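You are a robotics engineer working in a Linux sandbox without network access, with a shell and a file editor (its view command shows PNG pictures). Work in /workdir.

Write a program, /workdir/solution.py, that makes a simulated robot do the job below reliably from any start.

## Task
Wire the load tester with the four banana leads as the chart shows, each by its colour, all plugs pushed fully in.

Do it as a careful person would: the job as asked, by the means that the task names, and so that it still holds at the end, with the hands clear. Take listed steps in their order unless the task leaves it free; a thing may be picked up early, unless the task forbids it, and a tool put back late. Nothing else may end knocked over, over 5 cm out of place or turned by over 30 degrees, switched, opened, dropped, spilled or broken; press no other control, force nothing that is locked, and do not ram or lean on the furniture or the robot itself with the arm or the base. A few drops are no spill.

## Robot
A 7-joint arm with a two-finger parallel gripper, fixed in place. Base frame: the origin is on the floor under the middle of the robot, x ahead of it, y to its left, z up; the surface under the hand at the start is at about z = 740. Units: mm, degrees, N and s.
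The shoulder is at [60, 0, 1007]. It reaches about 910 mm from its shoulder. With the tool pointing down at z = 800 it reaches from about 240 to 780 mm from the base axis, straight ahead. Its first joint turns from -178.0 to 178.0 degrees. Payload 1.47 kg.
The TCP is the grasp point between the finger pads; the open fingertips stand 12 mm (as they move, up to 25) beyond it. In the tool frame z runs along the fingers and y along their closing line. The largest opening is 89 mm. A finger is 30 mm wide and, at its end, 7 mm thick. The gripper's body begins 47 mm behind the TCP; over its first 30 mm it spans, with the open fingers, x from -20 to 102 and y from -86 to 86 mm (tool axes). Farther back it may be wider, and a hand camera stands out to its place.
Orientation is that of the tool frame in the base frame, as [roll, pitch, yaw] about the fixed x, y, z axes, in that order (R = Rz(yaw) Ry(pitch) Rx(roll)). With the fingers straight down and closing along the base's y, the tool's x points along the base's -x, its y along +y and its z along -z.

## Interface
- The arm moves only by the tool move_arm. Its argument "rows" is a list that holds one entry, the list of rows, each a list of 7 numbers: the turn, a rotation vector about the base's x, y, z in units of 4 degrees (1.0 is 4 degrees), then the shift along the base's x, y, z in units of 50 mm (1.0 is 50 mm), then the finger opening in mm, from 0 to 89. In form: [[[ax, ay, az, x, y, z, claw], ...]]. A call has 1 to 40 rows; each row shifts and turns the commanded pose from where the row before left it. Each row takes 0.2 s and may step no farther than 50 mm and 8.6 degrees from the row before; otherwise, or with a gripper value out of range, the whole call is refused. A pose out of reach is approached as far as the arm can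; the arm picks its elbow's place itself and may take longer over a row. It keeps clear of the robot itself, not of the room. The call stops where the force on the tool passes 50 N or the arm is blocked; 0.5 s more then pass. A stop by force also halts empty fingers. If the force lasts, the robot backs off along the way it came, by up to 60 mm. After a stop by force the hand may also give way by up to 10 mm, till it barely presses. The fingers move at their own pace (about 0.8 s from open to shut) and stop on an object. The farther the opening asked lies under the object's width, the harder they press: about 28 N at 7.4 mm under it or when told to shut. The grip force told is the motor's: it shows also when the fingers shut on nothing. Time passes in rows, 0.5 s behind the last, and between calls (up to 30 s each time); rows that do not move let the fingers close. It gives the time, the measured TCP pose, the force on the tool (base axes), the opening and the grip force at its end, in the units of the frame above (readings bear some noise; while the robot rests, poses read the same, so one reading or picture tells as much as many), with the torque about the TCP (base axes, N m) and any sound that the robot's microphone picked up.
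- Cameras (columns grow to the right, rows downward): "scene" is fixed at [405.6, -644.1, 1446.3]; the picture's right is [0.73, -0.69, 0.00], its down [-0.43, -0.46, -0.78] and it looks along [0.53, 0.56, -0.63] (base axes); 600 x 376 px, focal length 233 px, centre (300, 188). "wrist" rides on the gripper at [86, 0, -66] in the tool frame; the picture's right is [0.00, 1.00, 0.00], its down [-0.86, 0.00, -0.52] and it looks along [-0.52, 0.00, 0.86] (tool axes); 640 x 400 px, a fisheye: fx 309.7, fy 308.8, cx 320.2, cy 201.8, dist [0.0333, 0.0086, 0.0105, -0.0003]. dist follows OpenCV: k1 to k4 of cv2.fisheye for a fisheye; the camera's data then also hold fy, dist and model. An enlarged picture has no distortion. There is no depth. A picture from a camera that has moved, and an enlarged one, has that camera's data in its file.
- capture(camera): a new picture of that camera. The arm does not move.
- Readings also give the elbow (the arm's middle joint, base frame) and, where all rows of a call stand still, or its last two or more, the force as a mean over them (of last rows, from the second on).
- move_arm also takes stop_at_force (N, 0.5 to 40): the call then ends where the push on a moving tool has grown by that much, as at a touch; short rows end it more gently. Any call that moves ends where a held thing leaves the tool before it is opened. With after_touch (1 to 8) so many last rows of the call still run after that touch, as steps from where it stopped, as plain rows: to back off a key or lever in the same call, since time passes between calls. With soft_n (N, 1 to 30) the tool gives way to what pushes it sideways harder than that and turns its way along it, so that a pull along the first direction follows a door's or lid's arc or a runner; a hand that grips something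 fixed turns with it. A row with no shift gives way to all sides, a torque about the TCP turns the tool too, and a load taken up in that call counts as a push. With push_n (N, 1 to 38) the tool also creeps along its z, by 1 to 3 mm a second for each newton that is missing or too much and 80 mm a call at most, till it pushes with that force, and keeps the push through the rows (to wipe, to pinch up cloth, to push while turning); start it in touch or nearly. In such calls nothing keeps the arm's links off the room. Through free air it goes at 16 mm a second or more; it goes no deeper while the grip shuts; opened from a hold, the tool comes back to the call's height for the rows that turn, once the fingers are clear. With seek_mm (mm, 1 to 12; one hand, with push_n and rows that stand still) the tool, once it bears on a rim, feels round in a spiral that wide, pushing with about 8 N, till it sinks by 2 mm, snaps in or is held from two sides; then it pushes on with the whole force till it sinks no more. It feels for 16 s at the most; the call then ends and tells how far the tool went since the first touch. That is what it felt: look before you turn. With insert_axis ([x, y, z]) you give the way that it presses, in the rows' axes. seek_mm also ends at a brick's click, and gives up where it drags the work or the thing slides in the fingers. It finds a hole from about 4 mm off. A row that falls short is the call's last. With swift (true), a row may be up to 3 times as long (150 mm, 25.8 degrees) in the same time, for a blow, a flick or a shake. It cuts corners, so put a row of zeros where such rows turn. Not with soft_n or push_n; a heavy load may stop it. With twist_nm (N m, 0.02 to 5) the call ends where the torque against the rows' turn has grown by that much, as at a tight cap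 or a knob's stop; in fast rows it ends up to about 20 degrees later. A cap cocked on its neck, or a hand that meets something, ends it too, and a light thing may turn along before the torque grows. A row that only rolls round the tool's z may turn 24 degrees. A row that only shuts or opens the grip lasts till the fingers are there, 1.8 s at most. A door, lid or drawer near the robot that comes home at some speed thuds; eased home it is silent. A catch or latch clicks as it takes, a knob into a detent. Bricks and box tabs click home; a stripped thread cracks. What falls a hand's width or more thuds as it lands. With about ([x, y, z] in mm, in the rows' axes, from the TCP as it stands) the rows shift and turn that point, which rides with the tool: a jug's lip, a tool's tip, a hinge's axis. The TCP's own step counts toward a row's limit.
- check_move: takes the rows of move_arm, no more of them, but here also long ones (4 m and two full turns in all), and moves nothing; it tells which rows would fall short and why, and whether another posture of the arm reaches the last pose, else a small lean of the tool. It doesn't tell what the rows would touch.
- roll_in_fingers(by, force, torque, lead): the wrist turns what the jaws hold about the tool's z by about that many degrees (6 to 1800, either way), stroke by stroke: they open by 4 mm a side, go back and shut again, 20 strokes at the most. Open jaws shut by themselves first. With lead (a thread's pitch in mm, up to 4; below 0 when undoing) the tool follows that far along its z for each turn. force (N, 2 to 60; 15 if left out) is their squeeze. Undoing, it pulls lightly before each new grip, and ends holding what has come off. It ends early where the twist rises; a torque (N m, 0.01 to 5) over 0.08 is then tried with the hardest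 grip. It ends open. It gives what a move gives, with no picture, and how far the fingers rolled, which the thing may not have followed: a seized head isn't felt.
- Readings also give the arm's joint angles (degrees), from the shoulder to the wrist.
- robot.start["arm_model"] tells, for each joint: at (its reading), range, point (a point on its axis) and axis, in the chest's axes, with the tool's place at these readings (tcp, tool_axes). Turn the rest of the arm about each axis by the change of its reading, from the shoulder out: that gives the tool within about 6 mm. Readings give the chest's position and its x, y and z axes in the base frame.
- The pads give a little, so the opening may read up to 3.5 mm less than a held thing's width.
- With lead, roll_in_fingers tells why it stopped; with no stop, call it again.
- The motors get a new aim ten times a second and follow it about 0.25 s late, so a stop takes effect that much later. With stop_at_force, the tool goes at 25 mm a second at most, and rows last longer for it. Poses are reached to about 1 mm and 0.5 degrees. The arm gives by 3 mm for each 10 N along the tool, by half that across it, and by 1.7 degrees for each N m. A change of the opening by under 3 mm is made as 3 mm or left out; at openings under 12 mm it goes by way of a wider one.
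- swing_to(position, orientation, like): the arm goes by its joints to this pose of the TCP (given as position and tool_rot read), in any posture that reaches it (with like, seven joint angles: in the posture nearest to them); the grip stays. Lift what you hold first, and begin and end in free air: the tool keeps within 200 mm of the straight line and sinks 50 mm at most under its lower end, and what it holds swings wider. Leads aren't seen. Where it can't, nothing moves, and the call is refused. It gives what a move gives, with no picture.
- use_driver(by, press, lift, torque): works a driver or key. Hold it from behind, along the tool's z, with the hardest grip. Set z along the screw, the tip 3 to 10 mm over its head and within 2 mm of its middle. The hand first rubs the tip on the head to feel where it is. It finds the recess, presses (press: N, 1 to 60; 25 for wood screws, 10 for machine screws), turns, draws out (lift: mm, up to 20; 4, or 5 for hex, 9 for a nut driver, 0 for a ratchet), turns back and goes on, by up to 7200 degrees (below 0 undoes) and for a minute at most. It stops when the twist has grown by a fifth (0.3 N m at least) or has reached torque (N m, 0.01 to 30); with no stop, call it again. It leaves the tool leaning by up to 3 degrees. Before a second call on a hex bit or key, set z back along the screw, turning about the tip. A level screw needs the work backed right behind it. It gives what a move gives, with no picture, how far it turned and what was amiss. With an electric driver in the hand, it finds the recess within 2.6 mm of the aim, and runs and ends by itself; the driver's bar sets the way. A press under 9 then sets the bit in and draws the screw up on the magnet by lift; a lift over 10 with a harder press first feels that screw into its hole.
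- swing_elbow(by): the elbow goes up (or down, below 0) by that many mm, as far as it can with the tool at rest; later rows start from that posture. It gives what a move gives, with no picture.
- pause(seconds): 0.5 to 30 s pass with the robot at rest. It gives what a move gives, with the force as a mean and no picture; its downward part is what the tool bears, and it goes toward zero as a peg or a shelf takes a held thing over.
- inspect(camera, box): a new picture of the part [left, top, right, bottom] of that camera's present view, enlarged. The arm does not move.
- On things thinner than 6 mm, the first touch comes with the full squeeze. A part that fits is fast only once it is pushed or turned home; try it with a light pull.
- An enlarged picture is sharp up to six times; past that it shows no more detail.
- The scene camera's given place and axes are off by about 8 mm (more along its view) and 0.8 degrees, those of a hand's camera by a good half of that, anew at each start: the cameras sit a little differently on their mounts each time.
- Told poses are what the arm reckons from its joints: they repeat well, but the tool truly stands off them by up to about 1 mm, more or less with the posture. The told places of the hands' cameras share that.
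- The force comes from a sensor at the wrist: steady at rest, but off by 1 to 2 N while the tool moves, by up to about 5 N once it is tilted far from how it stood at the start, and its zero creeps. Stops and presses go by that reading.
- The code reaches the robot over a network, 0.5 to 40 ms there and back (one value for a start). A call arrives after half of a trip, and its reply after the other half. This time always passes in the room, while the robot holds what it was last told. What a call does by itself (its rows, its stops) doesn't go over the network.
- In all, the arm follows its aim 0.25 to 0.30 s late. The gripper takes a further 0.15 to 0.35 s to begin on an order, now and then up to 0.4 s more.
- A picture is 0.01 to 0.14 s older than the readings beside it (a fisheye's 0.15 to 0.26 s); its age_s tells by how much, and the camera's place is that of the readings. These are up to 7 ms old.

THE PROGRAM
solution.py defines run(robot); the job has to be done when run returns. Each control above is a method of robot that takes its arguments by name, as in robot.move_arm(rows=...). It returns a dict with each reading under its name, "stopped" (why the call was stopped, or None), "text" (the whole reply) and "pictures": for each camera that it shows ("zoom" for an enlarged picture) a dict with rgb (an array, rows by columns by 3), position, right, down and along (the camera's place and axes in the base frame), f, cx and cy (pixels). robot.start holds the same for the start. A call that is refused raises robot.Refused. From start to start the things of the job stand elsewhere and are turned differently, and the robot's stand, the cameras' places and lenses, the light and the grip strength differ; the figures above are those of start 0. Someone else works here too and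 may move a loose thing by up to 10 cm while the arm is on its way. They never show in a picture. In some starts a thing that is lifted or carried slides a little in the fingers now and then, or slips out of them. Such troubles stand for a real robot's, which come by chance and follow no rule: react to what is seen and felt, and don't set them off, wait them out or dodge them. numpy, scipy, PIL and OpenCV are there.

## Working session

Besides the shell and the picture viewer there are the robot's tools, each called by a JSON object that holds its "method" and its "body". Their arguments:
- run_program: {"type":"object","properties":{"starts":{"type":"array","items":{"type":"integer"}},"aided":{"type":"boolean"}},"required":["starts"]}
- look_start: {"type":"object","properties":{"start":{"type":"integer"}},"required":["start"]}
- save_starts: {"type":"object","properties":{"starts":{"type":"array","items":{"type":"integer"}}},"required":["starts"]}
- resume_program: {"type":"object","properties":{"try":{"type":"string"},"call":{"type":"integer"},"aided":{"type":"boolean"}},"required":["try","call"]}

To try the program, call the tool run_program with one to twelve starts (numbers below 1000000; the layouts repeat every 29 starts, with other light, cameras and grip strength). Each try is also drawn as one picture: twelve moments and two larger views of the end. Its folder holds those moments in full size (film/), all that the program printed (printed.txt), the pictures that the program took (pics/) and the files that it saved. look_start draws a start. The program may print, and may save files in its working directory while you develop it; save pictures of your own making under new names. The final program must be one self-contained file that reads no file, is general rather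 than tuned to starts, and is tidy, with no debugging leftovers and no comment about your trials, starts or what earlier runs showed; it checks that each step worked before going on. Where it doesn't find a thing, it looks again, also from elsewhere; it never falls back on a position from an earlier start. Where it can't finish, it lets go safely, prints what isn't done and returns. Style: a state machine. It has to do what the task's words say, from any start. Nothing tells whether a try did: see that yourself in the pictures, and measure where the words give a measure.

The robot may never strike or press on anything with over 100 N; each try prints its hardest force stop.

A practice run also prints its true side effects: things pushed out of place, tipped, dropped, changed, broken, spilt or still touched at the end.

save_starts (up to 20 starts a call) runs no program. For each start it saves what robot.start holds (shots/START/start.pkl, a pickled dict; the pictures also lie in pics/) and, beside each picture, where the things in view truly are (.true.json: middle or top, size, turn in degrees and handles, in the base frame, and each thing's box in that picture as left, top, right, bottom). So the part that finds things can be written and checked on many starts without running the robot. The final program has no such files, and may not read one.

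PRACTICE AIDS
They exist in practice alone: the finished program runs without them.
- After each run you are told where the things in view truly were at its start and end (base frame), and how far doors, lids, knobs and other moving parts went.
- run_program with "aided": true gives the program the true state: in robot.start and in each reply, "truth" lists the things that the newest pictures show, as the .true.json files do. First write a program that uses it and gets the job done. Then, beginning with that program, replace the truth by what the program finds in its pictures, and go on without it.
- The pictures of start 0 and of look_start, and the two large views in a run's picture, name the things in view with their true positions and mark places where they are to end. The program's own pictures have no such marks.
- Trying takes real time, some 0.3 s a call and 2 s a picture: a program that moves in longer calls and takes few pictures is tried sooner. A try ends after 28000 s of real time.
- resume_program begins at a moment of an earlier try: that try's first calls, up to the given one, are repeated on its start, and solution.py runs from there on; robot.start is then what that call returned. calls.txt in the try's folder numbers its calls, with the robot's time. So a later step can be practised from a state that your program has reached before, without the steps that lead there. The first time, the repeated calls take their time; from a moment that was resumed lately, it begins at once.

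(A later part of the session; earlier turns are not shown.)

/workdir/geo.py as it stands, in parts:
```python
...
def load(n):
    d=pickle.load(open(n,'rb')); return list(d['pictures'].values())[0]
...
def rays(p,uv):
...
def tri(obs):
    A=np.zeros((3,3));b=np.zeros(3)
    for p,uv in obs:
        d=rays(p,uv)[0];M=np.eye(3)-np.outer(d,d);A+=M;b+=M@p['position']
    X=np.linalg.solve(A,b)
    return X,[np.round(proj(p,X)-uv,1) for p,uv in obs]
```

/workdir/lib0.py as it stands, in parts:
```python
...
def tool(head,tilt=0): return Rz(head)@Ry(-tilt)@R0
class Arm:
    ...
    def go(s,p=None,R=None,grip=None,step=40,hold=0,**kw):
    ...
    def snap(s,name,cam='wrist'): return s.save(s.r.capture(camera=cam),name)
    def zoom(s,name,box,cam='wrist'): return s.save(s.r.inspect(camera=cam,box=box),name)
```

{"method": "run_program", "body": {"starts": [0], "aided": true}}

```text
start 0: the program ran to its end; ended at 21 s after 22 calls; force stops 0; side effects: test red lead a is still touched; picture: runs/005_start0/film.png
truly, at the start (base frame, mm): blue banana lead middle [279.0, 287.0, 743.0]; blue banana plug middle [321.0, 405.0, 746.0], turned 148.0 degrees; blue banana plug middle [365.0, 377.0, 746.0], turned 148.0 degrees; red banana lead middle [370.0, 250.0, 743.0]; red banana plug middle [448.0, 348.0, 746.0], turned 130.0 degrees; red banana plug middle [481.0, 308.0, 746.0], turned 130.0 degrees; black banana lead middle [460.0, 151.0, 743.0]; black banana plug middle [516.0, 263.0, 746.0], turned 142.0 degrees; black banana plug middle [556.0, 231.0, 746.0], turned 142.0 degrees; yellow banana lead middle [547.0, 76.0, 743.0]; yellow banana plug middle [612.0, 183.0, 746.0], turned 137.0 degrees; yellow banana plug middle [650.0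, 147.0, 746.0], turned 137.0 degrees; brass thumb nut middle [115.0, 433.0, 752.0], turned 135.0 degrees; orange terminal plug middle [170.0, 516.0, 759.0], turned 135.0 degrees; blue capacitor middle [211.0, 557.0, 772.0], turned 135.0 degrees; brass thumb nut middle [73.0, 476.0, 752.0], turned 135.0 degrees
truly, at the end (base frame, mm): blue banana lead middle [279.0, 287.0, 743.0]; blue banana plug middle [321.0, 405.0, 746.0], turned 148.0 degrees; blue banana plug middle [365.0, 377.0, 746.0], turned 148.0 degrees; red banana lead middle [379.0, 260.0, 752.0]; red banana plug middle [466.0, 358.0, 781.0], turned 135.0 degrees; red banana plug middle [482.0, 308.0, 746.0], turned 132.0 degrees; black banana lead middle [460.0, 151.0, 743.0]; black banana plug middle [516.0, 263.0, 746.0], turned 142.0 degrees; black banana plug middle [556.0, 231.0, 746.0], turned 142.0 degrees; yellow banana lead middle [547.0, 76.0, 743.0]; yellow banana plug middle [612.0, 183.0, 746.0], turned 137.0 degrees; yellow banana plug middle [650.0, 147.0, 746.0], turned 137.0 degrees; wiring chart middle [680.0, 451.0, 873.0], turned -45.0 degrees; blue capacitor middle [253.0, 600.0, 772.0], turned 135.0 degrees; blue capacitor middle [211.0, 557.0, 772.0], turned 135.0 degrees; capacitor block middle [211.0, 557.0, 747.0], turned -45.0 degrees
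ow lies on the row's line, as far along as the tool got
go [445.7 346.4 767.6] -> [445.7, 346.3, 767.2] [180.0, 0.1, -140.2] F [0.4, 0.0, -0.1] w 25.7 0.0 None t 14.8 []
go [445.7 346.3 767.2] -> [445.7, 346.3, 767.2] [180.0, 0.1, -140.2] F [0.4, -0.2, -0.1] w 11.9 27.7 None t 16.9 []
clock: 16.9
position: [445.7, 346.3, 767.2]
tool_rot: [180.0, 0.1, -140.2]
force: [0.4, -0.2, -0.1]
mean force: [0.3, -0.16, -0.04]
wrist_torque: [0.02, 0.06, -0.01]
grip_width: 11.9
grip_force: 27.7
joint angles: [31.3, 27.0, 10.9, 117.4, -8.3, 36.2, -172.1]
elbow: [207.9, 100.8, 1244.9]
joints allow a turn about the tool's z of: [360.0, -40.0]
chest position: [0.1, -0.0, 1006.8]
chest axes: [[1.0, 0.0, 0.0], [0.0, 1.0, 0.0], [0.0, 0.0, 1.0]]
[('blu', [321.0, 405.0, 746.0], 148.0, 90, [740.0, 752.0]), ('blu', [365.0, 377.0, 746.0], 148.0, 90, [740.0, 752.0]), ('red', [448.0, 348.0, 746.0], 130.0, 90, [740.0, 752.0]), ('red', [481.0, 308.0, 746.0], 130.0, 90, [740.0, 752.0]), ('bla', [516.0, 263.0, 746.0], 142.0, 90, [740.0, 752.0]), ('bla', [556.0, 231.0, 746.0], 142.0, 90, [740.0, 752.0]), ('yel', [612.0, 183.0, 746.0], 137.0, 90, [740.0, 752.0]), ('yel', [650.0, 147.0, 746.0], 137.0, 90, [740.0, 752.0])]
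go [445.7 346.3 827.2] -> [445.7, 346.0, 827.4] [180.0, 0.1, -140.2] F [0.5, -0.2, -0.3] w 11.9 28.1 None t 18.3 []
[('blu', [321.0, 405.0, 746.0], 148.0, 90, [740.0, 752.0]), ('blu', [365.0, 377.0, 746.0], 148.0, 90, [740.0, 752.0]), ('red', [448.0, 348.0, 806.0], 130.0, 90, [800.0, 812.0]), ('red', [482.0, 307.0, 746.0], 130.0, 90, [739.0, 753.0]), ('bla', [516.0, 263.0, 746.0], 142.0, 90, [740.0, 752.0]), ('bla', [556.0, 231.0, 746.0], 142.0, 90, [740.0, 752.0]), ('yel', [612.0, 183.0, 746.0], 137.0, 90, [740.0, 752.0]), ('yel', [650.0, 147.0, 746.0], 137.0, 90, [740.0, 752.0])]
go [449.5 342.5 802.3] -> [449.5, 342.9, 802.9] [180.0, 0.0, -135.0] F [0.7, -0.3, 0.0] w 11.9 27.7 None t 19.6 []
[('blu', [321.0, 405.0, 746.0], 148.0, 90, [740.0, 752.0]), ('blu', [365.0, 377.0, 746.0], 148.0, 90, [740.0, 752.0]), ('red', [452.0, 345.0, 782.0], 135.0, 90, [776.0, 788.0]), ('red', [481.0, 308.0, 746.0], 130.0, 90, [740.0, 753.0]), ('bla', [516.0, 263.0, 746.0], 142.0, 90, [740.0, 752.0]), ('bla', [556.0, 231.0, 746.0], 142.0, 90, [740.0, 752.0]), ('yel', [612.0, 183.0, 746.0], 137.0, 90, [740.0, 752.0]), ('yel', [650.0, 147.0, 746.0], 137.0, 90, [740.0, 752.0])]
go [463.6 356.6 802.3] -> [464.0, 356.4, 801.5] [180.0, 0.0, -135.0] F [0.5, -0.4, -0.1] w 11.9 28.0 None t 20.6 []
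```

```bash
cd /workdir; cat > tile.py <<'E'
import sys,cv2,numpy as np
def tile(ims,cols,w=None):
    H=max(i.shape[0] for i in ims);W=max(i.shape[1] for i in ims)
    rows=(len(ims)+cols-1)//cols
    M=np.zeros((rows*H,cols*W,3),np.uint8)
    for k,i in enumerate(ims): M[k//cols*H:k//cols*H+i.shape[0],k%cols*W:k%cols*W+i.shape[1]]=i
    if w: M=cv2.resize(M,(w,int(M.shape[0]*w/M.shape[1])),interpolation=cv2.INTER_AREA)
    return M
if __name__=='__main__':
    cols=int(sys.argv[1]);w=int(sys.argv[2]);ims=[]
    for n in sys.argv[3:]:
        i=cv2.imread(n);cv2.putText(i,n.split('/')[-1][:-4],(5,18),0,.6,(0,255,255),1);ims.append(i)
    cv2.imwrite('/workdir/v/x.png',tile(ims,cols,w))
E
cd runs/005_start0; head -c 2300 printed.txt; python3 ../../tile.py 3 1920 top_zoom.png side_zoom.png open26_wrist.png held_zoom.png pre1_zoom.png pre2_zoom.png
```

```text
go [478.6 373.7 876. ] -> [478.4, 374.4, 876.8] [-179.9, 0.0, -140.1] F [0.3, -0.1, 0.2] w 88.8 0.1 None t 2.9 []
go [448. 348. 836.] -> [447.3, 348.5, 836.7] [179.8, 14.9, 130.2] F [-1.9, -0.1, 1.3] w 89.1 0.2 None t 6.0 []
go [448. 348. 836.] -> [450.9, 346.6, 833.9] [180.0, 0.1, -140.2] F [0.7, 0.0, 0.1] w 25.7 0.0 None t 10.6 []
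clock: 10.6
position: [450.9, 346.6, 833.9]
tool_rot: [180.0, 0.1, -140.2]
force: [0.7, 0.0, 0.1]
mean force: [0.6, -0.26, 0.06]
wrist_torque: [0.0, 0.11, -0.01]
grip_width: 25.7
grip_force: 0.0
joint angles: [30.9, 19.9, 11.3, 114.9, -5.4, 45.5, -174.5]
elbow: [182.3, 84.9, 1264.9]
joints allow a turn about the tool's z of: [360.0, 0.0]
chest position: [0.1, -0.0, 1006.8]
chest axes: [[1.0, 0.0, 0.0], [0.0, 1.0, 0.0], [0.0, 0.0, 1.0]]
go [445.7 346.1 776. ] -> [445.1, 346.5, 776.3] [180.0, 0.1, -140.2] F [0.4, -0.3, -0.2] w 25.7 0.1 None t 11.7 []
go [445.7 346.1 756. ] -> [445.7, 346.4, 765.1] [180.0, 0.1, -140.2] F [0.7, -0.3, 0.4] w 25.7 0.1 stopped in row 8: the force on the tool changed by as much as was asked; the commanded pose now lies on the row's line, as far along as the tool got t 13.9 []
clock: 13.9
position: [445.7, 346.4, 765.1]
tool_rot: [180.0, 0.1, -140.2]
force: [0.7, -0.3, 0.4]
wrist_torque: [0.03, 0.1, 0.0]
grip_width: 25.7
grip_force: 0.1
joint angles: [31.4, 27.3, 10.8, 117.3, -8.4, 36.0, -172.1]
elbow: [209.0, 102.0, 1244.1]
joints allow a turn about the tool's z of: [360.0, -40.0]
chest position: [0.1, -0.0, 1006.8]
chest axes: [[1.0, 0.0, 0.0], [0.0, 1.0, 0.0], [0.0, 0.0, 1.0]]
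stopped in row 8: the force on the tool changed by as much as was asked; the commanded pose now lies on the row's line, as far along as the tool got
go [445.7 346.4 767.6] -> [445.7, 346.3, 767.2] [180.0, 0.1, -140.2] F [0.4, 0.0, -0.1] w 25.7 0.0 None t 14.8 []
go [445.7 346.3 767.2] -> [445.7, 346.3, 767.2] [180.0, 0.1, -140.2] F [0.4, -0.2, -0.1] w 11.9 27.7 None t 16.9 []
clock: 16.9
position: [445.7, 346.3, 767.2]
tool_rot: [180.0, 0.1, -140.2]
force: [0.4, -0.2, -0.1]
mean force: [0.3, -0.16, -0.04]
wrist_torque: [0.02, 0.06, -0.01]
grip_width: 11.9
grip_force: 27.7
joint angles: [31.3, 27.0, 10.9, 117.4, -8.3, 36.2, -172.1]
elbow: [207.9, 100.8, 1244.9]
joints allow a turn about the tool's z of: [360.0, -40.0]
chest position
```

View /workdir/v/x.png

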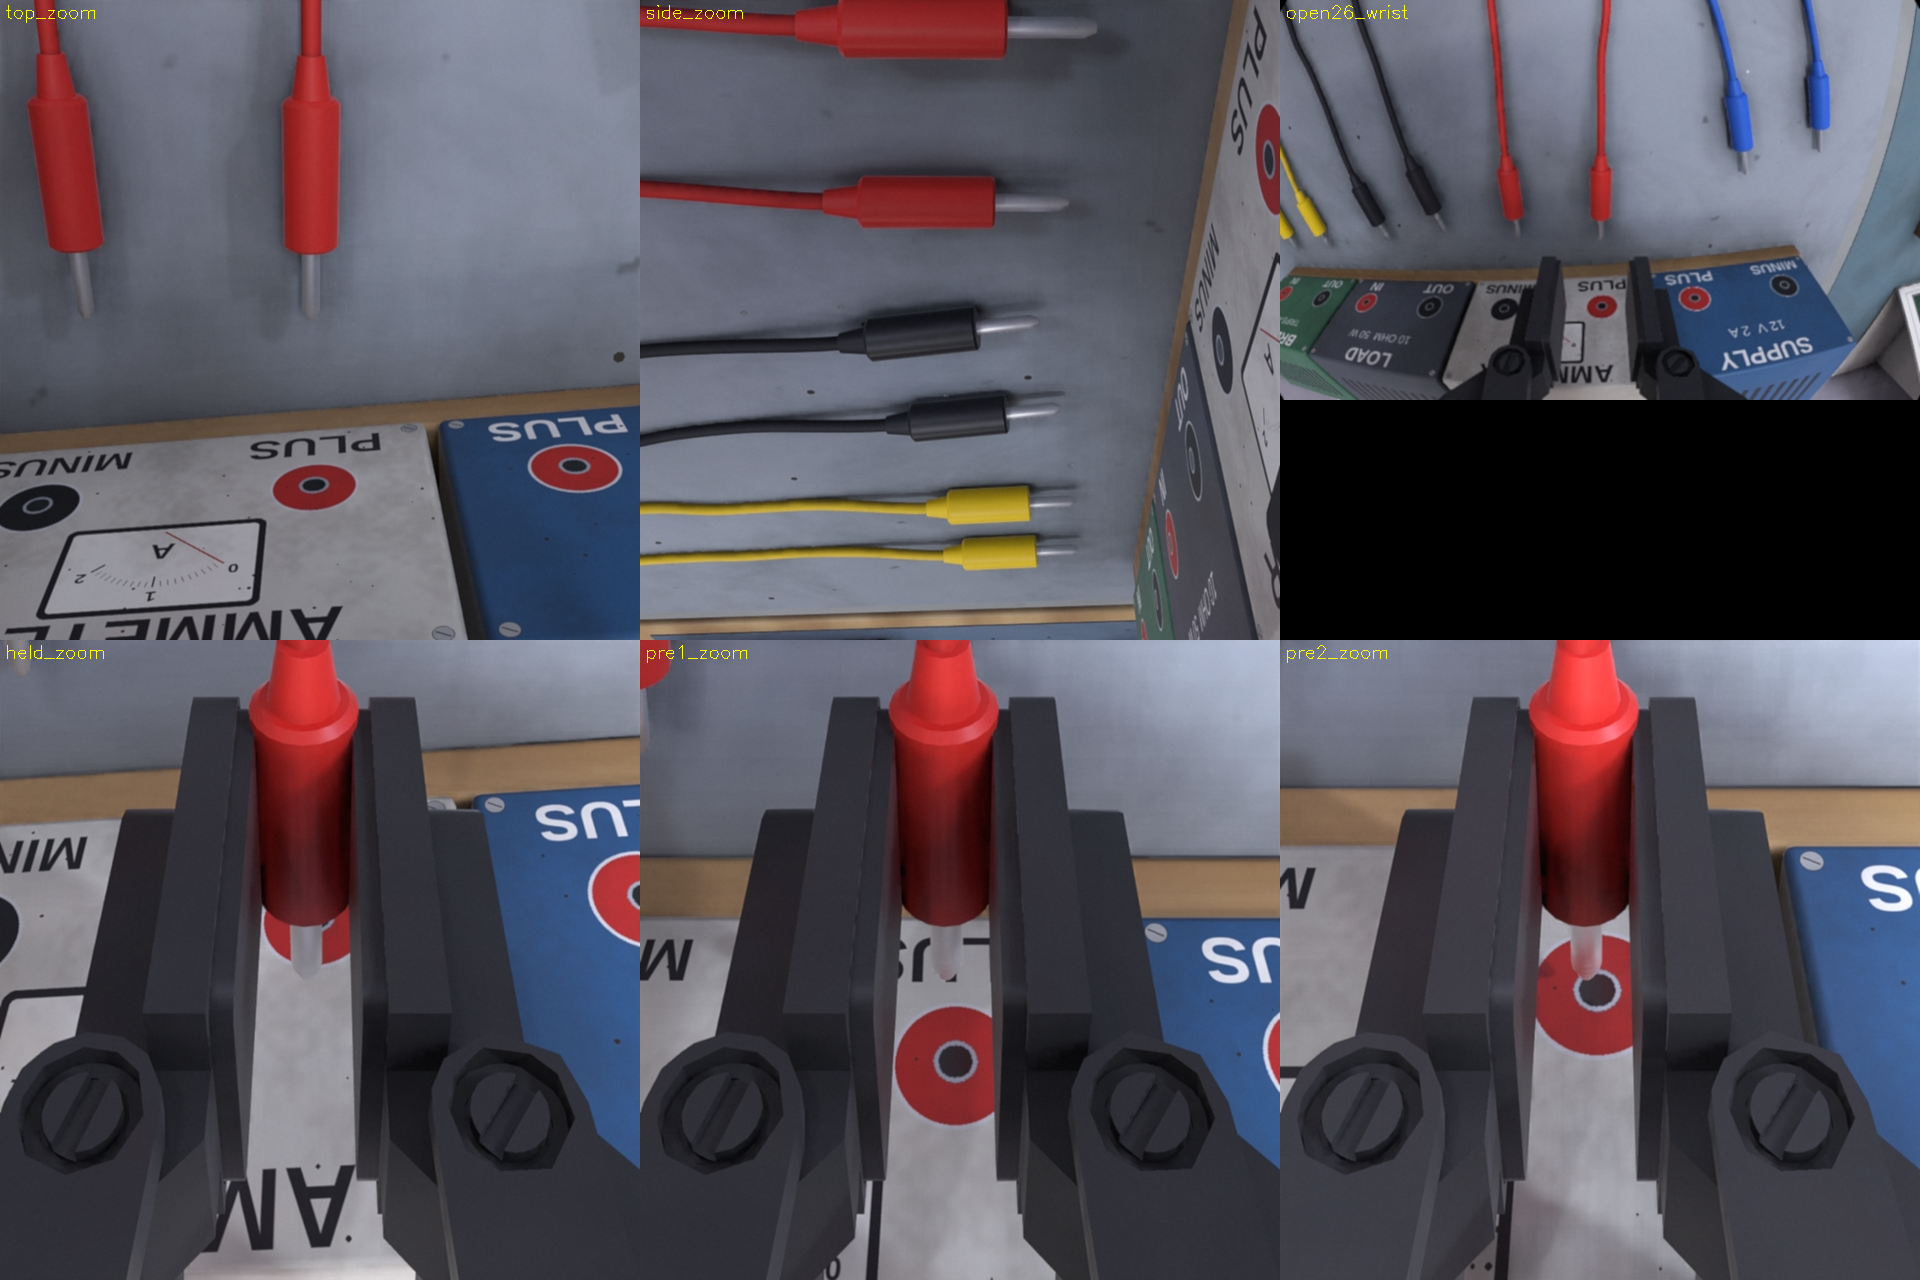

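View /workdir/runs/005_start0/film.png

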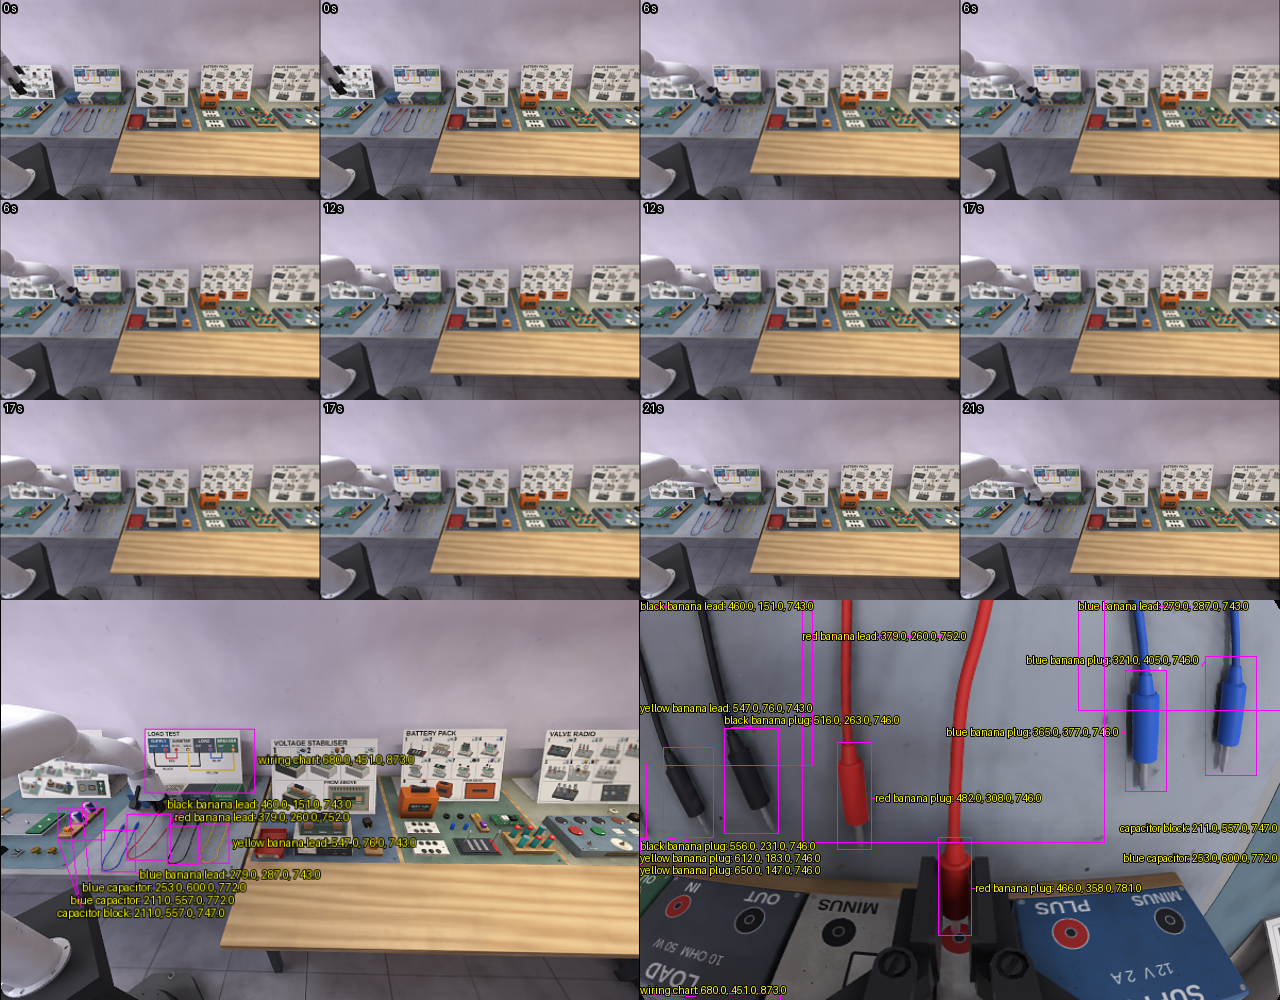

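```bash
cd /workdir; cat runs/005_start0/calls.txt | tail -8; python3 -c "
from geo import *
D='runs/005_start0/'
def onz(p,uv,z):
    d=rays(p,uv)[0];return p['position']+d*(z-p['position'][2])/d[2]
p=load(D+'side_zoom'[:4]+'.pkl')
pts=dict(bootend=(824-640,203),shoulder0=(858-640,202),shoulder=(862-640,202),front=(996-640,202),tip=(1070-640,204))
X={k:onz(p,v,746) for k,v in pts.items()}
for k in X: print(k,X[k].round(1),np.linalg.norm(X[k]-X['tip']).round(1))
p=load(D+'top.pkl')
pts=dict(bootend=(311,57),sh=(311,99),front=(311,246),tip=(311,319),l=(283,170),r=(340,170),cl=(301,20),cr=(321,20),pl=(302,280),pr=(320,280),bl=(298,58),br=(324,58),b2l=(292,96),b2r=(330,96))
X={k:onz(p,v,746) for k,v in pts.items()}
for k in X: print(k,X[k].round(1),np.linalg.norm(X[k]-X['tip']).round(1))
for a,b in (('l','r'),('cl','cr'),('pl','pr'),('bl','br'),('b2l','b2r')): print(a,np.linalg.norm(X[a]-X[b]))
X,e=tri([(load(D+'top.pkl'),(314,485)),(load(D+'pre1.pkl'),(955-640,1061-640)),(load(D+'pre2.pkl'),(1597-1280,990-640))]);print(X,e)
X,e=tri([(load(D+'pre1.pkl'),(955-640,1061-640)),(load(D+'pre2.pkl'),(1597-1280,990-640))]);print(X,e)
print({k:v for k,v in load(D+'pre2.pkl').items() if k!='rgb'})
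"
cat lib0.py > solution.py; cat >> solution.py <<'E'
def plugs(r): return [(t['name'][:3],t['centre'],t['yaw'],t['tilt'],t['foot_top_z']) for t in r.get('truth',[]) if 'red banana plug' in t['name']]
def run(robot):
    a=Arm(robot); a.grip=0
    Z=np.array([0,0,1.]);u=np.array([np.cos(np.pi/4),np.sin(np.pi/4),0]);v=np.cross(Z,u)
    C=np.array([463.3,357.2,802.6])
    for k in range(4): a.go(C,tool(45))
    for k in range(2): a.go()
    for k in range(2): a.go(hold=3)
    a.zoom('z0',[280,280,360,360])
    for dv,dz in ((3,0),(2,0),(0,2),(0,-2),(1.2,0),(0,0)):
        print('----',dv,dz)
        for k in range(2): a.go(C+dv*v+dz*Z+4*u,tool(45),step=5)
        p0=a.p
        a.go(a.p+u*20,step=1.5,stop_at_force=5)
        print('   went',((a.p-C)@u).round(1),((a.p-C)@v).round(1),(a.p-C)[2].round(1),a.last['wrist_torque'])
        print(plugs(a.zoom(f'z{dv}_{dz}',[280,280,360,360])))
        if (dv,dz)!=(0,0): a.go(p0,step=3)
    for f in (10,15,20,25,30,35):
        r=a.go(a.p+u*20,step=1.5,stop_at_force=f)
        print(r['text'][-300:])
        print('   went',f,((a.p-C)@u).round(1),((a.p-C)@v).round(1),(a.p-C)[2].round(1),a.last['wrist_torque'])
        print(plugs(a.zoom(f'f{f}',[240,240,400,400])))
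    a.go(grip=24,hold=3)
    a.go(a.p+Z*50-u*10)
    print(plugs(a.snap('end')))
E
```

```text
15 18.4 s capture
16 18.4 s inspect
17 19.6 s move_arm
18 19.6 s capture
19 19.6 s inspect
20 20.6 s move_arm
21 20.7 s inspect
22 20.7 s inspect
bootend [462.5 282.3 746. ] 57.9
shoulder0 [468.4 287.7 746. ] 49.9
shoulder [469.2 288.3 746. ] 48.9
front [493.2 308.6 746. ] 17.5
tip [507.  319.3 746. ] 0.0
bootend [430.6 333.  746. ] 56.3
sh [436.8 338.  746. ] 48.4
front [460.6 357.8 746. ] 17.4
tip [474.  368.9 746. ] 0.0
l [451.6 342.6 746. ] 34.6
r [443.8 351.9 746. ] 34.7
cl [426.7 327.2 746. ] 63.1
cr [424.2 330.2 746. ] 63.1
pl [468.  361.2 746. ] 9.7
pr [465.4 364.4 746. ] 9.7
bl [432.5 331.1 746. ] 56.2
br [429.1 335.1 746. ] 56.2
b2l [438.8 334.7 746. ] 49.1
b2r [433.8 340.7 746. ] 49.1
l 12.214805944257959
cl 3.9524016728552986
pl 4.111735623612145
bl 5.241444846264836
b2l 7.817781270346571
[491.16384197 384.19219114 782.15676218] [array([-0.4,  0.3]), array([-0.4,  2.5]), array([ 1.1, -3. ])]
[497.09812183 390.00255311 776.93084232] [array([-0.6,  0.5]), array([ 0.6, -0.5])]
{'position': array([401.9, 295.2, 867.4]), 'right': array([-0.7074,  0.7068,  0.0014]), 'down': array([0.6059, 0.6054, 0.5161]), 'along': array([ 0.364 ,  0.3659, -0.8565]), 'f': 1023.9, 'cx': 320.8, 'cy': -127.4, 'age_s': 0.205}
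```

{"method": "resume_program", "body": {"try": "005_start0", "call": 20, "aided": true}}

```text
start 0: the program ran to its end; ended at 68 s after 53 calls; force stops 0; side effects: none; picture: runs/006_start0/film.png
truly, at the start (base frame, mm): blue banana lead middle [279.0, 287.0, 743.0]; blue banana plug middle [321.0, 405.0, 746.0], turned 148.0 degrees; blue banana plug middle [365.0, 377.0, 746.0], turned 148.0 degrees; red banana lead middle [370.0, 250.0, 743.0]; red banana plug middle [448.0, 348.0, 746.0], turned 130.0 degrees; red banana plug middle [481.0, 308.0, 746.0], turned 130.0 degrees; black banana lead middle [460.0, 151.0, 743.0]; black banana plug middle [516.0, 263.0, 746.0], turned 142.0 degrees; black banana plug middle [556.0, 231.0, 746.0], turned 142.0 degrees; yellow banana lead middle [547.0, 76.0, 743.0]; yellow banana plug middle [612.0, 183.0, 746.0], turned 137.0 degrees; yellow banana plug middle [650.0, 147.0, 746.0], turned 137.0 degrees; brass thumb nut middle [115.0, 433.0, 752.0], turned 135.0 degrees; orange terminal plug middle [170.0, 516.0, 759.0], turned 135.0 degrees; blue capacitor middle [211.0, 557.0, 772.0], turned 135.0 degrees; brass thumb nut middle [73.0, 476.0, 752.0], turned 135.0 degrees
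truly, at the end (base frame, mm): blue banana lead middle [279.0, 287.0, 743.0]; blue banana plug middle [321.0, 405.0, 746.0], turned 148.0 degrees; blue banana plug middle [365.0, 377.0, 746.0], turned 148.0 degrees; red banana lead middle [384.0, 273.0, 752.0]; red banana plug middle [478.0, 373.0, 780.0], turned 135.0 degrees; red banana plug middle [485.0, 309.0, 746.0], turned 134.0 degrees; black banana lead middle [460.0, 151.0, 743.0]; black banana plug middle [516.0, 263.0, 746.0], turned 142.0 degrees; black banana plug middle [556.0, 231.0, 746.0], turned 142.0 degrees; yellow banana lead middle [547.0, 76.0, 743.0]; yellow banana plug middle [612.0, 183.0, 746.0], turned 137.0 degrees; yellow banana plug middle [650.0, 147.0, 746.0], turned 137.0 degrees; wiring chart middle [680.0, 451.0, 873.0], turned -45.0 degrees; blue capacitor middle [253.0, 600.0, 772.0], turned 135.0 degrees; blue capacitor middle [211.0, 557.0, 772.0], turned 135.0 degrees; capacitor block middle [211.0, 557.0, 747.0], turned -45.0 degrees
6.1, 370.9, 800.8] [-179.9, -0.4, -134.8] F [-3.1, 0.4, -1.2] w 11.9 27.5 stopped in row 9: the force on the tool changed by as much as was asked; the commanded pose now lies on the row's line, as far along as the tool got t 60.2 []
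 a turn about the tool's z of: [360.0, -30.0]
chest position: [0.1, 0.1, 1006.8]
chest axes: [[1.0, 0.0, 0.0], [0.0, 1.0, -0.0001], [0.0, 0.0001, 1.0]]
stopped in row 9: the force on the tool changed by as much as was asked; the commanded pose now lies on the row's line, as far along as the tool got
   went 25 18.7 0.6 -1.8 [0.35, -0.24, -0.06]
[('red', [478.0, 373.0, 780.0], 135.0, 91, [773.0, 786.0]), ('red', [485.0, 309.0, 746.0], 134.0, 90, [739.0, 753.0])]
go [490.2 385.  800.8] -> [476.2, 371.0, 800.7] [179.9, -0.1, -135.1] F [-3.7, -0.5, -0.9] w 11.9 28.0 stopped in row 9: the force on the tool changed by as much as was asked; the commanded pose now lies on the row's line, as far along as the tool got t 62.7 []
a turn about the tool's z of: [360.0, -30.0]
chest position: [0.1, -0.0, 1006.8]
chest axes: [[1.0, 0.0, 0.0001], [0.0, 1.0, 0.0], [-0.0001, 0.0, 1.0]]
stopped in row 9: the force on the tool changed by as much as was asked; the commanded pose now lies on the row's line, as far along as the tool got
   went 30 18.9 0.6 -1.9 [0.26, -0.06, 0.14]
[('red', [478.0, 373.0, 780.0], 135.0, 91, [773.0, 786.0]), ('red', [485.0, 309.0, 746.0], 134.0, 90, [739.0, 753.0])]
go [490.3 385.1 800.7] -> [476.2, 371.0, 800.5] [179.9, 0.1, -135.1] F [-2.5, 0.9, -1.9] w 11.9 27.7 stopped in row 10: the force on the tool changed by as much as was asked; the commanded pose now lies on the row's line, as far along as the tool got t 65.4 []
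 turn about the tool's z of: [360.0, -30.0]
chest position: [0.1, -0.0, 1006.8]
chest axes: [[1.0, 0.0, 0.0001], [0.0, 1.0, 0.0], [-0.0001, 0.0, 1.0]]
stopped in row 10: the force on the tool changed by as much as was asked; the commanded pose now lies on the row's line, as far along as the tool got
   went 35 18.9 0.6 -2.1 [0.06, 0.13, 0.08]
[('red', [478.0, 373.0, 780.0], 135.0, 91, [773.0, 786.0]), ('red', [485.0, 309.0, 746.0], 134.0, 90, [739.0, 753.0])]
go [476.2 371.  800.5] -> [479.2, 368.1, 801.8] [180.0, 0.0, -135.3] F [-0.3, -3.2, -0.6] w 23.1 0.0 None t 67.4 []
go [472.1 361.  851.8] -> [470.0, 363.5, 851.9] [180.0, 0.2, -135.1] F [0.6, -0.5, 0.2] w 23.8 0.0 None t 68.4 []
[('red', [478.0, 373.0, 780.0], 135.0, 91, [773.0, 786.0]), ('red', [485.0, 309.0, 746.0], 134.0, 90, [739.0, 753.0])]
```

```bash
cd /workdir; cat runs/006*/printed.txt | cut -c1-260
```

```text
go [463.3 357.2 802.6] -> [463.0, 357.3, 802.9] [-180.0, 0.0, -135.0] F [0.6, -0.4, -0.2] w 11.9 27.6 None t 21.4 []
go [463.3 357.2 802.6] -> [463.2, 357.2, 802.8] [-180.0, 0.0, -135.0] F [0.4, -0.4, -0.3] w 11.9 27.5 None t 22.2 []
go [463.3 357.2 802.6] -> [463.8, 357.5, 802.7] [-180.0, 0.0, -135.0] F [0.5, -0.2, -0.3] w 11.9 27.6 None t 22.9 []
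go [463.3 357.2 802.6] -> [463.3, 357.0, 802.7] [-180.0, 0.0, -135.0] F [0.5, 0.0, -0.3] w 11.9 27.7 None t 23.7 []
go [463.3 357.  802.7] -> [463.3, 357.0, 802.7] [-180.0, 0.0, -135.0] F [0.5, -0.2, -0.3] w 11.9 28.1 None t 24.4 []
go [463.3 357.  802.7] -> [463.2, 357.0, 802.7] [-180.0, 0.0, -135.0] F [0.4, -0.2, -0.2] w 11.9 28.0 None t 25.2 []
go [463.2 357.  802.7] -> [463.2, 357.0, 802.7] [-180.0, 0.0, -135.0] F [0.5, -0.2, -0.3] w 11.9 27.7 None t 26.5 []
go [463.2 357.  802.7] -> [463.3, 357.0, 802.7] [-180.0, 0.0, -135.0] F [0.4, -0.1, -0.3] w 11.9 28.1 None t 27.9 []
---- 3 0
go [464.  362.1 802.6] -> [464.2, 362.0, 802.6] [-180.0, 0.0, -135.0] F [0.4, -0.3, -0.2] w 11.9 28.7 None t 28.9 []
go [464.  362.1 802.6] -> [463.2, 362.5, 802.5] [-180.0, 0.0, -135.0] F [0.3, -0.4, -0.3] w 11.9 28.4 None t 29.7 []
go [477.3 376.6 802.5] -> [463.7, 362.2, 802.1] [-180.0, 0.0, -135.0] F [0.1, -0.7, 0.0] w 11.9 27.9 stopped in row 3: the force on the tool changed by as much as was asked; the commanded pose now lies on the row's line, as far along as the tool got t 30.8 []
   went 3.8 3.3 -0.5 [0.04, 0.08, -0.01]
[('red', [466.0, 364.0, 781.0], 135.0, 90, [775.0, 787.0]), ('red', [483.0, 308.0, 746.0], 133.0, 90, [739.0, 753.0])]
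go [463.2 362.5 802.5] -> [462.8, 362.8, 802.8] [-180.0, 0.0, -135.0] F [0.6, -0.3, -0.1] w 11.9 27.9 None t 31.6 []
---- 2 0
go [464.7 361.4 802.6] -> [465.3, 360.8, 802.0] [-180.0, 0.0, -135.0] F [0.7, -0.2, -0.1] w 11.9 28.3 None t 32.4 []
go [464.7 361.4 802.6] -> [464.3, 361.8, 802.9] [-180.0, 0.0, -135.0] F [0.3, -0.4, -0.1] w 11.9 28.2 None t 33.1 []
go [478.4 375.9 802.9] -> [464.2, 361.8, 802.7] [-180.0, 0.0, -135.0] F [0.1, -0.4, 0.3] w 11.9 27.9 stopped in row 3: the force on the tool changed by as much as was asked; the commanded pose now lies on the row's line, as far along as the tool got t 34.2 []
   went 3.9 2.6 0.1 [-0.01, 0.06, -0.01]
[('red', [466.0, 364.0, 782.0], 135.0, 90, [776.0, 788.0]), ('red', [483.0, 308.0, 746.0], 133.0, 90, [739.0, 753.0])]
go [464.3 361.8 802.9] -> [464.2, 361.8, 802.6] [-180.0, 0.0, -135.0] F [0.2, -0.2, 0.3] w 11.9 27.8 None t 35.1 []
---- 0 2
go [466.1 360.  804.6] -> [466.8, 359.2, 804.7] [-180.0, 0.0, -135.0] F [0.3, -0.4, -0.2] w 11.9 28.0 None t 35.8 []
go [466.1 360.  804.6] -> [465.8, 360.2, 804.9] [-180.0, 0.0, -135.0] F [0.3, 0.2, -0.1] w 11.9 28.0 None t 36.6 []
go [479.9 374.3 804.9] -> [465.9, 360.1, 804.8] [-180.0, 0.0, -135.0] F [-0.1, -0.4, -0.1] w 11.9 27.9 stopped in row 3: the force on the tool changed by as much as was asked; the commanded pose now lies on the row's line, as far along as the tool got t 37.7 [
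   went 3.9 0.2 2.2 [0.01, 0.04, -0.01]
[('red', [468.0, 362.0, 783.0], 135.0, 90, [777.0, 790.0]), ('red', [483.0, 308.0, 746.0], 133.0, 90, [739.0, 753.0])]
go [465.8 360.2 804.9] -> [464.9, 361.0, 805.8] [-180.0, 0.0, -135.0] F [0.3, -0.4, 0.1] w 11.9 28.1 None t 38.5 []
---- 0 -2
go [466.1 360.  800.6] -> [466.4, 359.5, 799.9] [-180.0, 0.0, -135.0] F [0.3, -0.1, -0.1] w 11.9 28.3 None t 39.5 []
go [466.1 360.  800.6] -> [465.7, 360.2, 800.9] [-180.0, 0.0, -135.0] F [0.5, -0.2, 0.1] w 11.9 27.6 None t 40.2 []
go [479.8 374.3 800.9] -> [469.3, 364.2, 801.3] [-180.0, 0.1, -135.0] F [0.3, 0.5, 0.0] w 11.9 28.0 stopped in row 6: the force on the tool changed by as much as was asked; the commanded pose now lies on the row's line, as far along as the tool got t 42.0 []
   went 9.2 0.7 -1.3 [0.03, 0.05, 0.0]
[('red', [472.0, 366.0, 780.0], 135.0, 90, [774.0, 786.0]), ('red', [484.0, 308.0, 746.0], 134.0, 90, [739.0, 753.0])]
go [465.7 360.2 800.9] -> [466.5, 359.2, 800.4] [-180.0, 0.0, -135.0] F [0.4, 0.1, -0.1] w 11.9 27.8 None t 43.2 []
---- 1.2 0
go [465.3 360.9 802.6] -> [464.2, 360.9, 802.3] [-180.0, 0.0, -135.0] F [0.5, 0.0, -0.1] w 11.9 27.2 None t 44.0 []
go [465.3 360.9 802.6] -> [466.0, 361.0, 802.2] [-180.0, 0.0, -135.0] F [0.5, -0.1, 0.0] w 11.9 27.9 None t 44.7 []
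go [480.1 375.1 802.2] -> [469.5, 364.2, 801.7] [-180.0, -0.5, -135.0] F [1.3, 0.5, -2.6] w 11.9 27.8 stopped in row 7: the force on the tool changed by as much as was asked; the commanded pose now lies on the row's line, as far along as the tool got t 46.6 []
   went 9.3 0.6 -0.9 [-0.02, 0.08, -0.01]
[('red', [472.0, 366.0, 780.0], 135.0, 89, [774.0, 787.0]), ('red', [484.0, 309.0, 746.0], 134.0, 90, [739.0, 753.0])]
go [466.  361.  802.2] -> [465.5, 361.1, 803.0] [-180.0, -0.1, -134.5] F [-0.1, -0.7, -1.4] w 11.9 27.3 None t 47.7 []
---- 0 0
go [466.1 360.  802.6] -> [466.1, 360.6, 803.0] [-180.0, -0.1, -135.0] F [-0.1, -0.3, -0.8] w 11.9 27.9 None t 48.4 []
go [466.1 360.  802.6] -> [465.6, 359.1, 802.0] [179.9, 0.4, -135.5] F [0.5, -0.2, -0.1] w 11.9 27.7 None t 49.2 []
go [479.7 373.2 802. ] -> [469.4, 364.3, 801.1] [179.9, 0.4, -135.3] F [-0.8, 1.7, -0.7] w 11.9 28.2 stopped in row 7: the force on the tool changed by as much as was asked; the commanded pose now lies on the row's line, as far along as the tool got t 51.1 []
   went 9.3 0.7 -1.5 [0.04, 0.07, 0.05]
[('red', [472.0, 367.0, 780.0], 135.0, 90, [774.0, 786.0]), ('red', [484.0, 309.0, 746.0], 134.0, 90, [739.0, 753.0])]
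go [483.5 378.4 801.1] -> [473.7, 368.5, 801.6] [179.8, -0.2, -135.2] F [-1.5, 1.7, -0.5] w 11.9 28.2 stopped in row 9: the force on the tool changed by as much as was asked; the commanded pose now lies on the row's line, as far along as the tool got t 53.5 []
 allow a turn about the tool's z of: [360.0, -30.0]
chest position: [0.1, -0.0, 1006.8]
chest axes: [[1.0, 0.0, 0.0], [0.0, 1.0, 0.0], [0.0, 0.0, 1.0]]
stopped in row 9: the force on the tool changed by as much as was asked; the commanded pose now lies on the row's line, as far along as the tool got
   went 10 15.3 0.6 -1.0 [0.05, 0.08, 0.05]
[('red', [476.0, 370.0, 780.0], 135.0, 89, [774.0, 787.0]), ('red', [484.0, 309.0, 746.0], 134.0, 90, [739.0, 753.0])]
go [487.8 382.6 801.6] -> [474.1, 368.8, 801.5] [-179.9, -0.1, -134.8] F [-1.9, 1.6, -0.6] w 11.9 28.4 stopped in row 7: the force on the tool changed by as much as was asked; the commanded pose now lies on the row's line, as far along as the tool got t 55.5 [
 allow a turn about the tool's z of: [360.0, -30.0]
chest position: [0.1, -0.0, 1006.8]
chest axes: [[1.0, 0.0, 0.0], [0.0, 1.0, 0.0], [0.0, 0.0, 1.0]]
stopped in row 7: the force on the tool changed by as much as was asked; the commanded pose now lies on the row's line, as far along as the tool got
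   went 15 15.8 0.6 -1.1 [0.01, 0.1, 0.06]
[('red', [476.0, 371.0, 780.0], 135.0, 90, [774.0, 786.0]), ('red', [484.0, 309.0, 746.0], 134.0, 90, [739.0, 753.0])]
go [488.2 382.9 801.5] -> [474.9, 369.4, 801.6] [179.9, -0.2, -135.0] F [-2.2, 1.3, -0.4] w 11.9 27.7 stopped in row 8: the force on the tool changed by as much as was asked; the commanded pose now lies on the row's line, as far along as the tool got t 57.7 []
a turn about the tool's z of: [360.0, -30.0]
chest position: [0.1, -0.0, 1006.8]
chest axes: [[1.0, 0.0, 0.0001], [0.0, 1.0, 0.0], [-0.0001, 0.0, 1.0]]
stopped in row 8: the force on the tool changed by as much as was asked; the commanded pose now lies on the row's line, as far along as the tool got
   went 20 16.8 0.4 -1.0 [0.04, 0.09, 0.06]
[('red', [477.0, 371.0, 780.0], 135.0, 90, [774.0, 786.0]), ('red', [485.0, 309.0, 746.0], 134.0, 90, [739.0, 753.0])]
go [489.  383.5 801.6] -> [476.1, 370.9, 800.8] [-179.9, -0.4, -134.8] F [-3.1, 0.4, -1.2] w 11.9 27.5 stopped in row 9: the force on the tool changed by as much as was asked; the commanded pose now lies on the row's line, as far along as the tool got t 60.2 [
 a turn about the tool's z of: [360.0, -30.0]
chest position: [0.1, 0.1, 1006.8]
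chest axes: [[1.0, 0.0, 0.0], [0.0, 1.0, -0.0001], [0.0, 0.0001, 1.0]]
stopped in row 9: the force on the tool changed by as much as was asked; the commanded pose now lies on the row's line, as far along as the tool got
   went 25 18.7 0.6 -1.8 [0.35, -0.24, -0.06]
[('red', [478.0, 373.0, 780.0], 135.0, 91, [773.0, 786.0]), ('red', [485.0, 309.0, 746.0], 134.0, 90, [739.0, 753.0])]
go [490.2 385.  800.8] -> [476.2, 371.0, 800.7] [179.9, -0.1, -135.1] F [-3.7, -0.5, -0.9] w 11.9 28.0 stopped in row 9: the force on the tool changed by as much as was asked; the commanded pose now lies on the row's line, as far along as the tool got t 62.7 [
a turn about the tool's z of: [360.0, -30.0]
chest position: [0.1, -0.0, 1006.8]
chest axes: [[1.0, 0.0, 0.0001], [0.0, 1.0, 0.0], [-0.0001, 0.0, 1.0]]
stopped in row 9: the force on the tool changed by as much as was asked; the commanded pose now lies on the row's line, as far along as the tool got
   went 30 18.9 0.6 -1.9 [0.26, -0.06, 0.14]
[('red', [478.0, 373.0, 780.0], 135.0, 91, [773.0, 786.0]), ('red', [485.0, 309.0, 746.0], 134.0, 90, [739.0, 753.0])]
go [490.3 385.1 800.7] -> [476.2, 371.0, 800.5] [179.9, 0.1, -135.1] F [-2.5, 0.9, -1.9] w 11.9 27.7 stopped in row 10: the force on the tool changed by as much as was asked; the commanded pose now lies on the row's line, as far along as the tool got t 65.4 []
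 turn about the tool's z of: [360.0, -30.0]
chest position: [0.1, -0.0, 1006.8]
chest axes: [[1.0, 0.0, 0.0001], [0.0, 1.0, 0.0], [-0.0001, 0.0, 1.0]]
stopped in row 10: the force on the tool changed by as much as was asked; the commanded pose now lies on the row's line, as far along as the tool got
   went 35 18.9 0.6 -2.1 [0.06, 0.13, 0.08]
[('red', [478.0, 373.0, 780.0], 135.0, 91, [773.0, 786.0]), ('red', [485.0, 309.0, 746.0], 134.0, 90, [739.0, 753.0])]
go [476.2 371.  800.5] -> [479.2, 368.1, 801.8] [180.0, 0.0, -135.3] F [-0.3, -3.2, -0.6] w 23.1 0.0 None t 67.4 []
go [472.1 361.  851.8] -> [470.0, 363.5, 851.9] [180.0, 0.2, -135.1] F [0.6, -0.5, 0.2] w 23.8 0.0 None t 68.4 []
[('red', [478.0, 373.0, 780.0], 135.0, 91, [773.0, 786.0]), ('red', [485.0, 309.0, 746.0], 134.0, 90, [739.0, 753.0])]
```

```bash
cd /workdir/runs/006_start0; python3 ../../tile.py 4 1800 z0_zoom.png z3_0_zoom.png z0_2_zoom.png z0_0_zoom.png f10_zoom.png f20_zoom.png f35_zoom.png end_wrist.png
```

```text
(no output)
```

View /workdir/v/x.png

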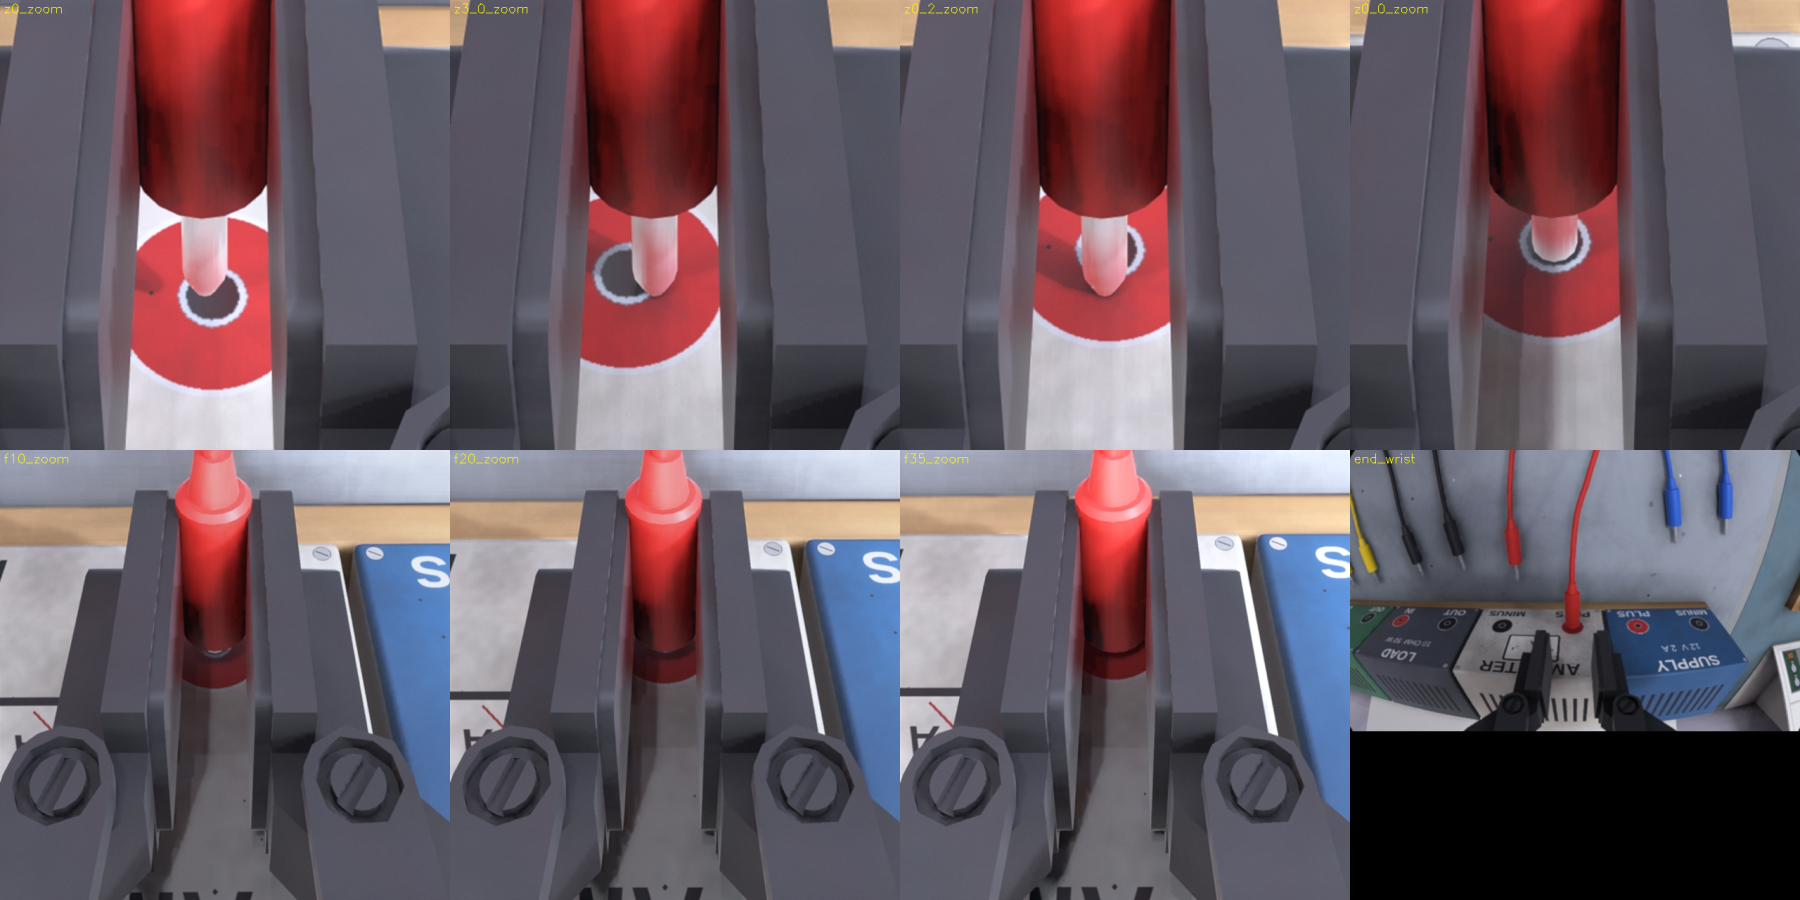

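```bash
cd /workdir; grep -n "" runs/006_start0/calls.txt | sed -n '20,32p;60,80p'; cat lib0.py > solution.py; cat >> solution.py <<'E'
def plugs(r): return [(t['name'][:3],t['centre'],t['yaw'],t['tilt'],t['foot_top_z']) for t in r.get('truth',[]) if 'red banana plug' in t['name']][0]
def run(robot):
    a=Arm(robot); a.grip=0
    Z=np.array([0,0,1.]);u=np.array([np.cos(np.pi/4),np.sin(np.pi/4),0]);v=np.cross(Z,u)
    C=np.array([463.3,357.2,802.6])+0.65*v-1.4*Z
    def rel(): print('   rel',((a.p-C)@u).round(1),((a.p-C)@v).round(1),(a.p-C)[2].round(1),a.last['wrist_torque'],a.last['text'].split('\n')[-1][:300])
    for dv,dz in ((3,0),(-2,2.5),(0,-3)):
        print('----',dv,dz)
        a.go(C+dv*v+dz*Z+1*u,tool(45),step=5);rel()
        a.go(hold=3,push_n=12,seek_mm=6,insert_axis=[float(x) for x in u]);rel()
        print(plugs(a.zoom(f'z{dv}_{dz}',[240,240,400,400])))
        a.go(a.p-u*((a.p-C)@u+2),step=2);rel()
    a.go(C+1*u,tool(45),step=5);rel()
    a.go(hold=3,push_n=25,seek_mm=6,insert_axis=[float(x) for x in u]);rel()
    print(plugs(a.zoom('p25',[240,240,400,400])))
    a.go(hold=8,push_n=38,insert_axis=[float(x) for x in u]);rel()
    print(plugs(a.zoom('p38',[240,240,400,400])))
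    a.go(hold=8);rel()
    a.go(grip=24,hold=3);rel()
    a.go(a.p+Z*90-u*10)
    a.go(C+Z*85+u*112)
    print(plugs(a.zoom('top',[270,20,370,120])))
E
```

```text
20:20 20.6 s move_arm
21:21 21.4 s move_arm
22:22 22.2 s move_arm
23:23 22.9 s move_arm
24:24 23.7 s move_arm
25:25 24.4 s move_arm
26:26 25.2 s move_arm
27:27 26.5 s move_arm
28:28 27.9 s move_arm
29:29 27.9 s inspect
30:30 28.9 s move_arm
31:31 29.7 s move_arm
32:32 30.8 s move_arm
60:60 53.6 s inspect
61:61 55.5 s move_arm
62:62 55.5 s inspect
63:63 57.7 s move_arm
64:64 57.7 s inspect
65:65 60.2 s move_arm
66:66 60.2 s inspect
67:67 62.7 s move_arm
68:68 62.8 s inspect
69:69 65.4 s move_arm
70:70 65.5 s inspect
71:71 67.4 s move_arm
72:72 68.4 s move_arm
73:73 68.4 s capture
```

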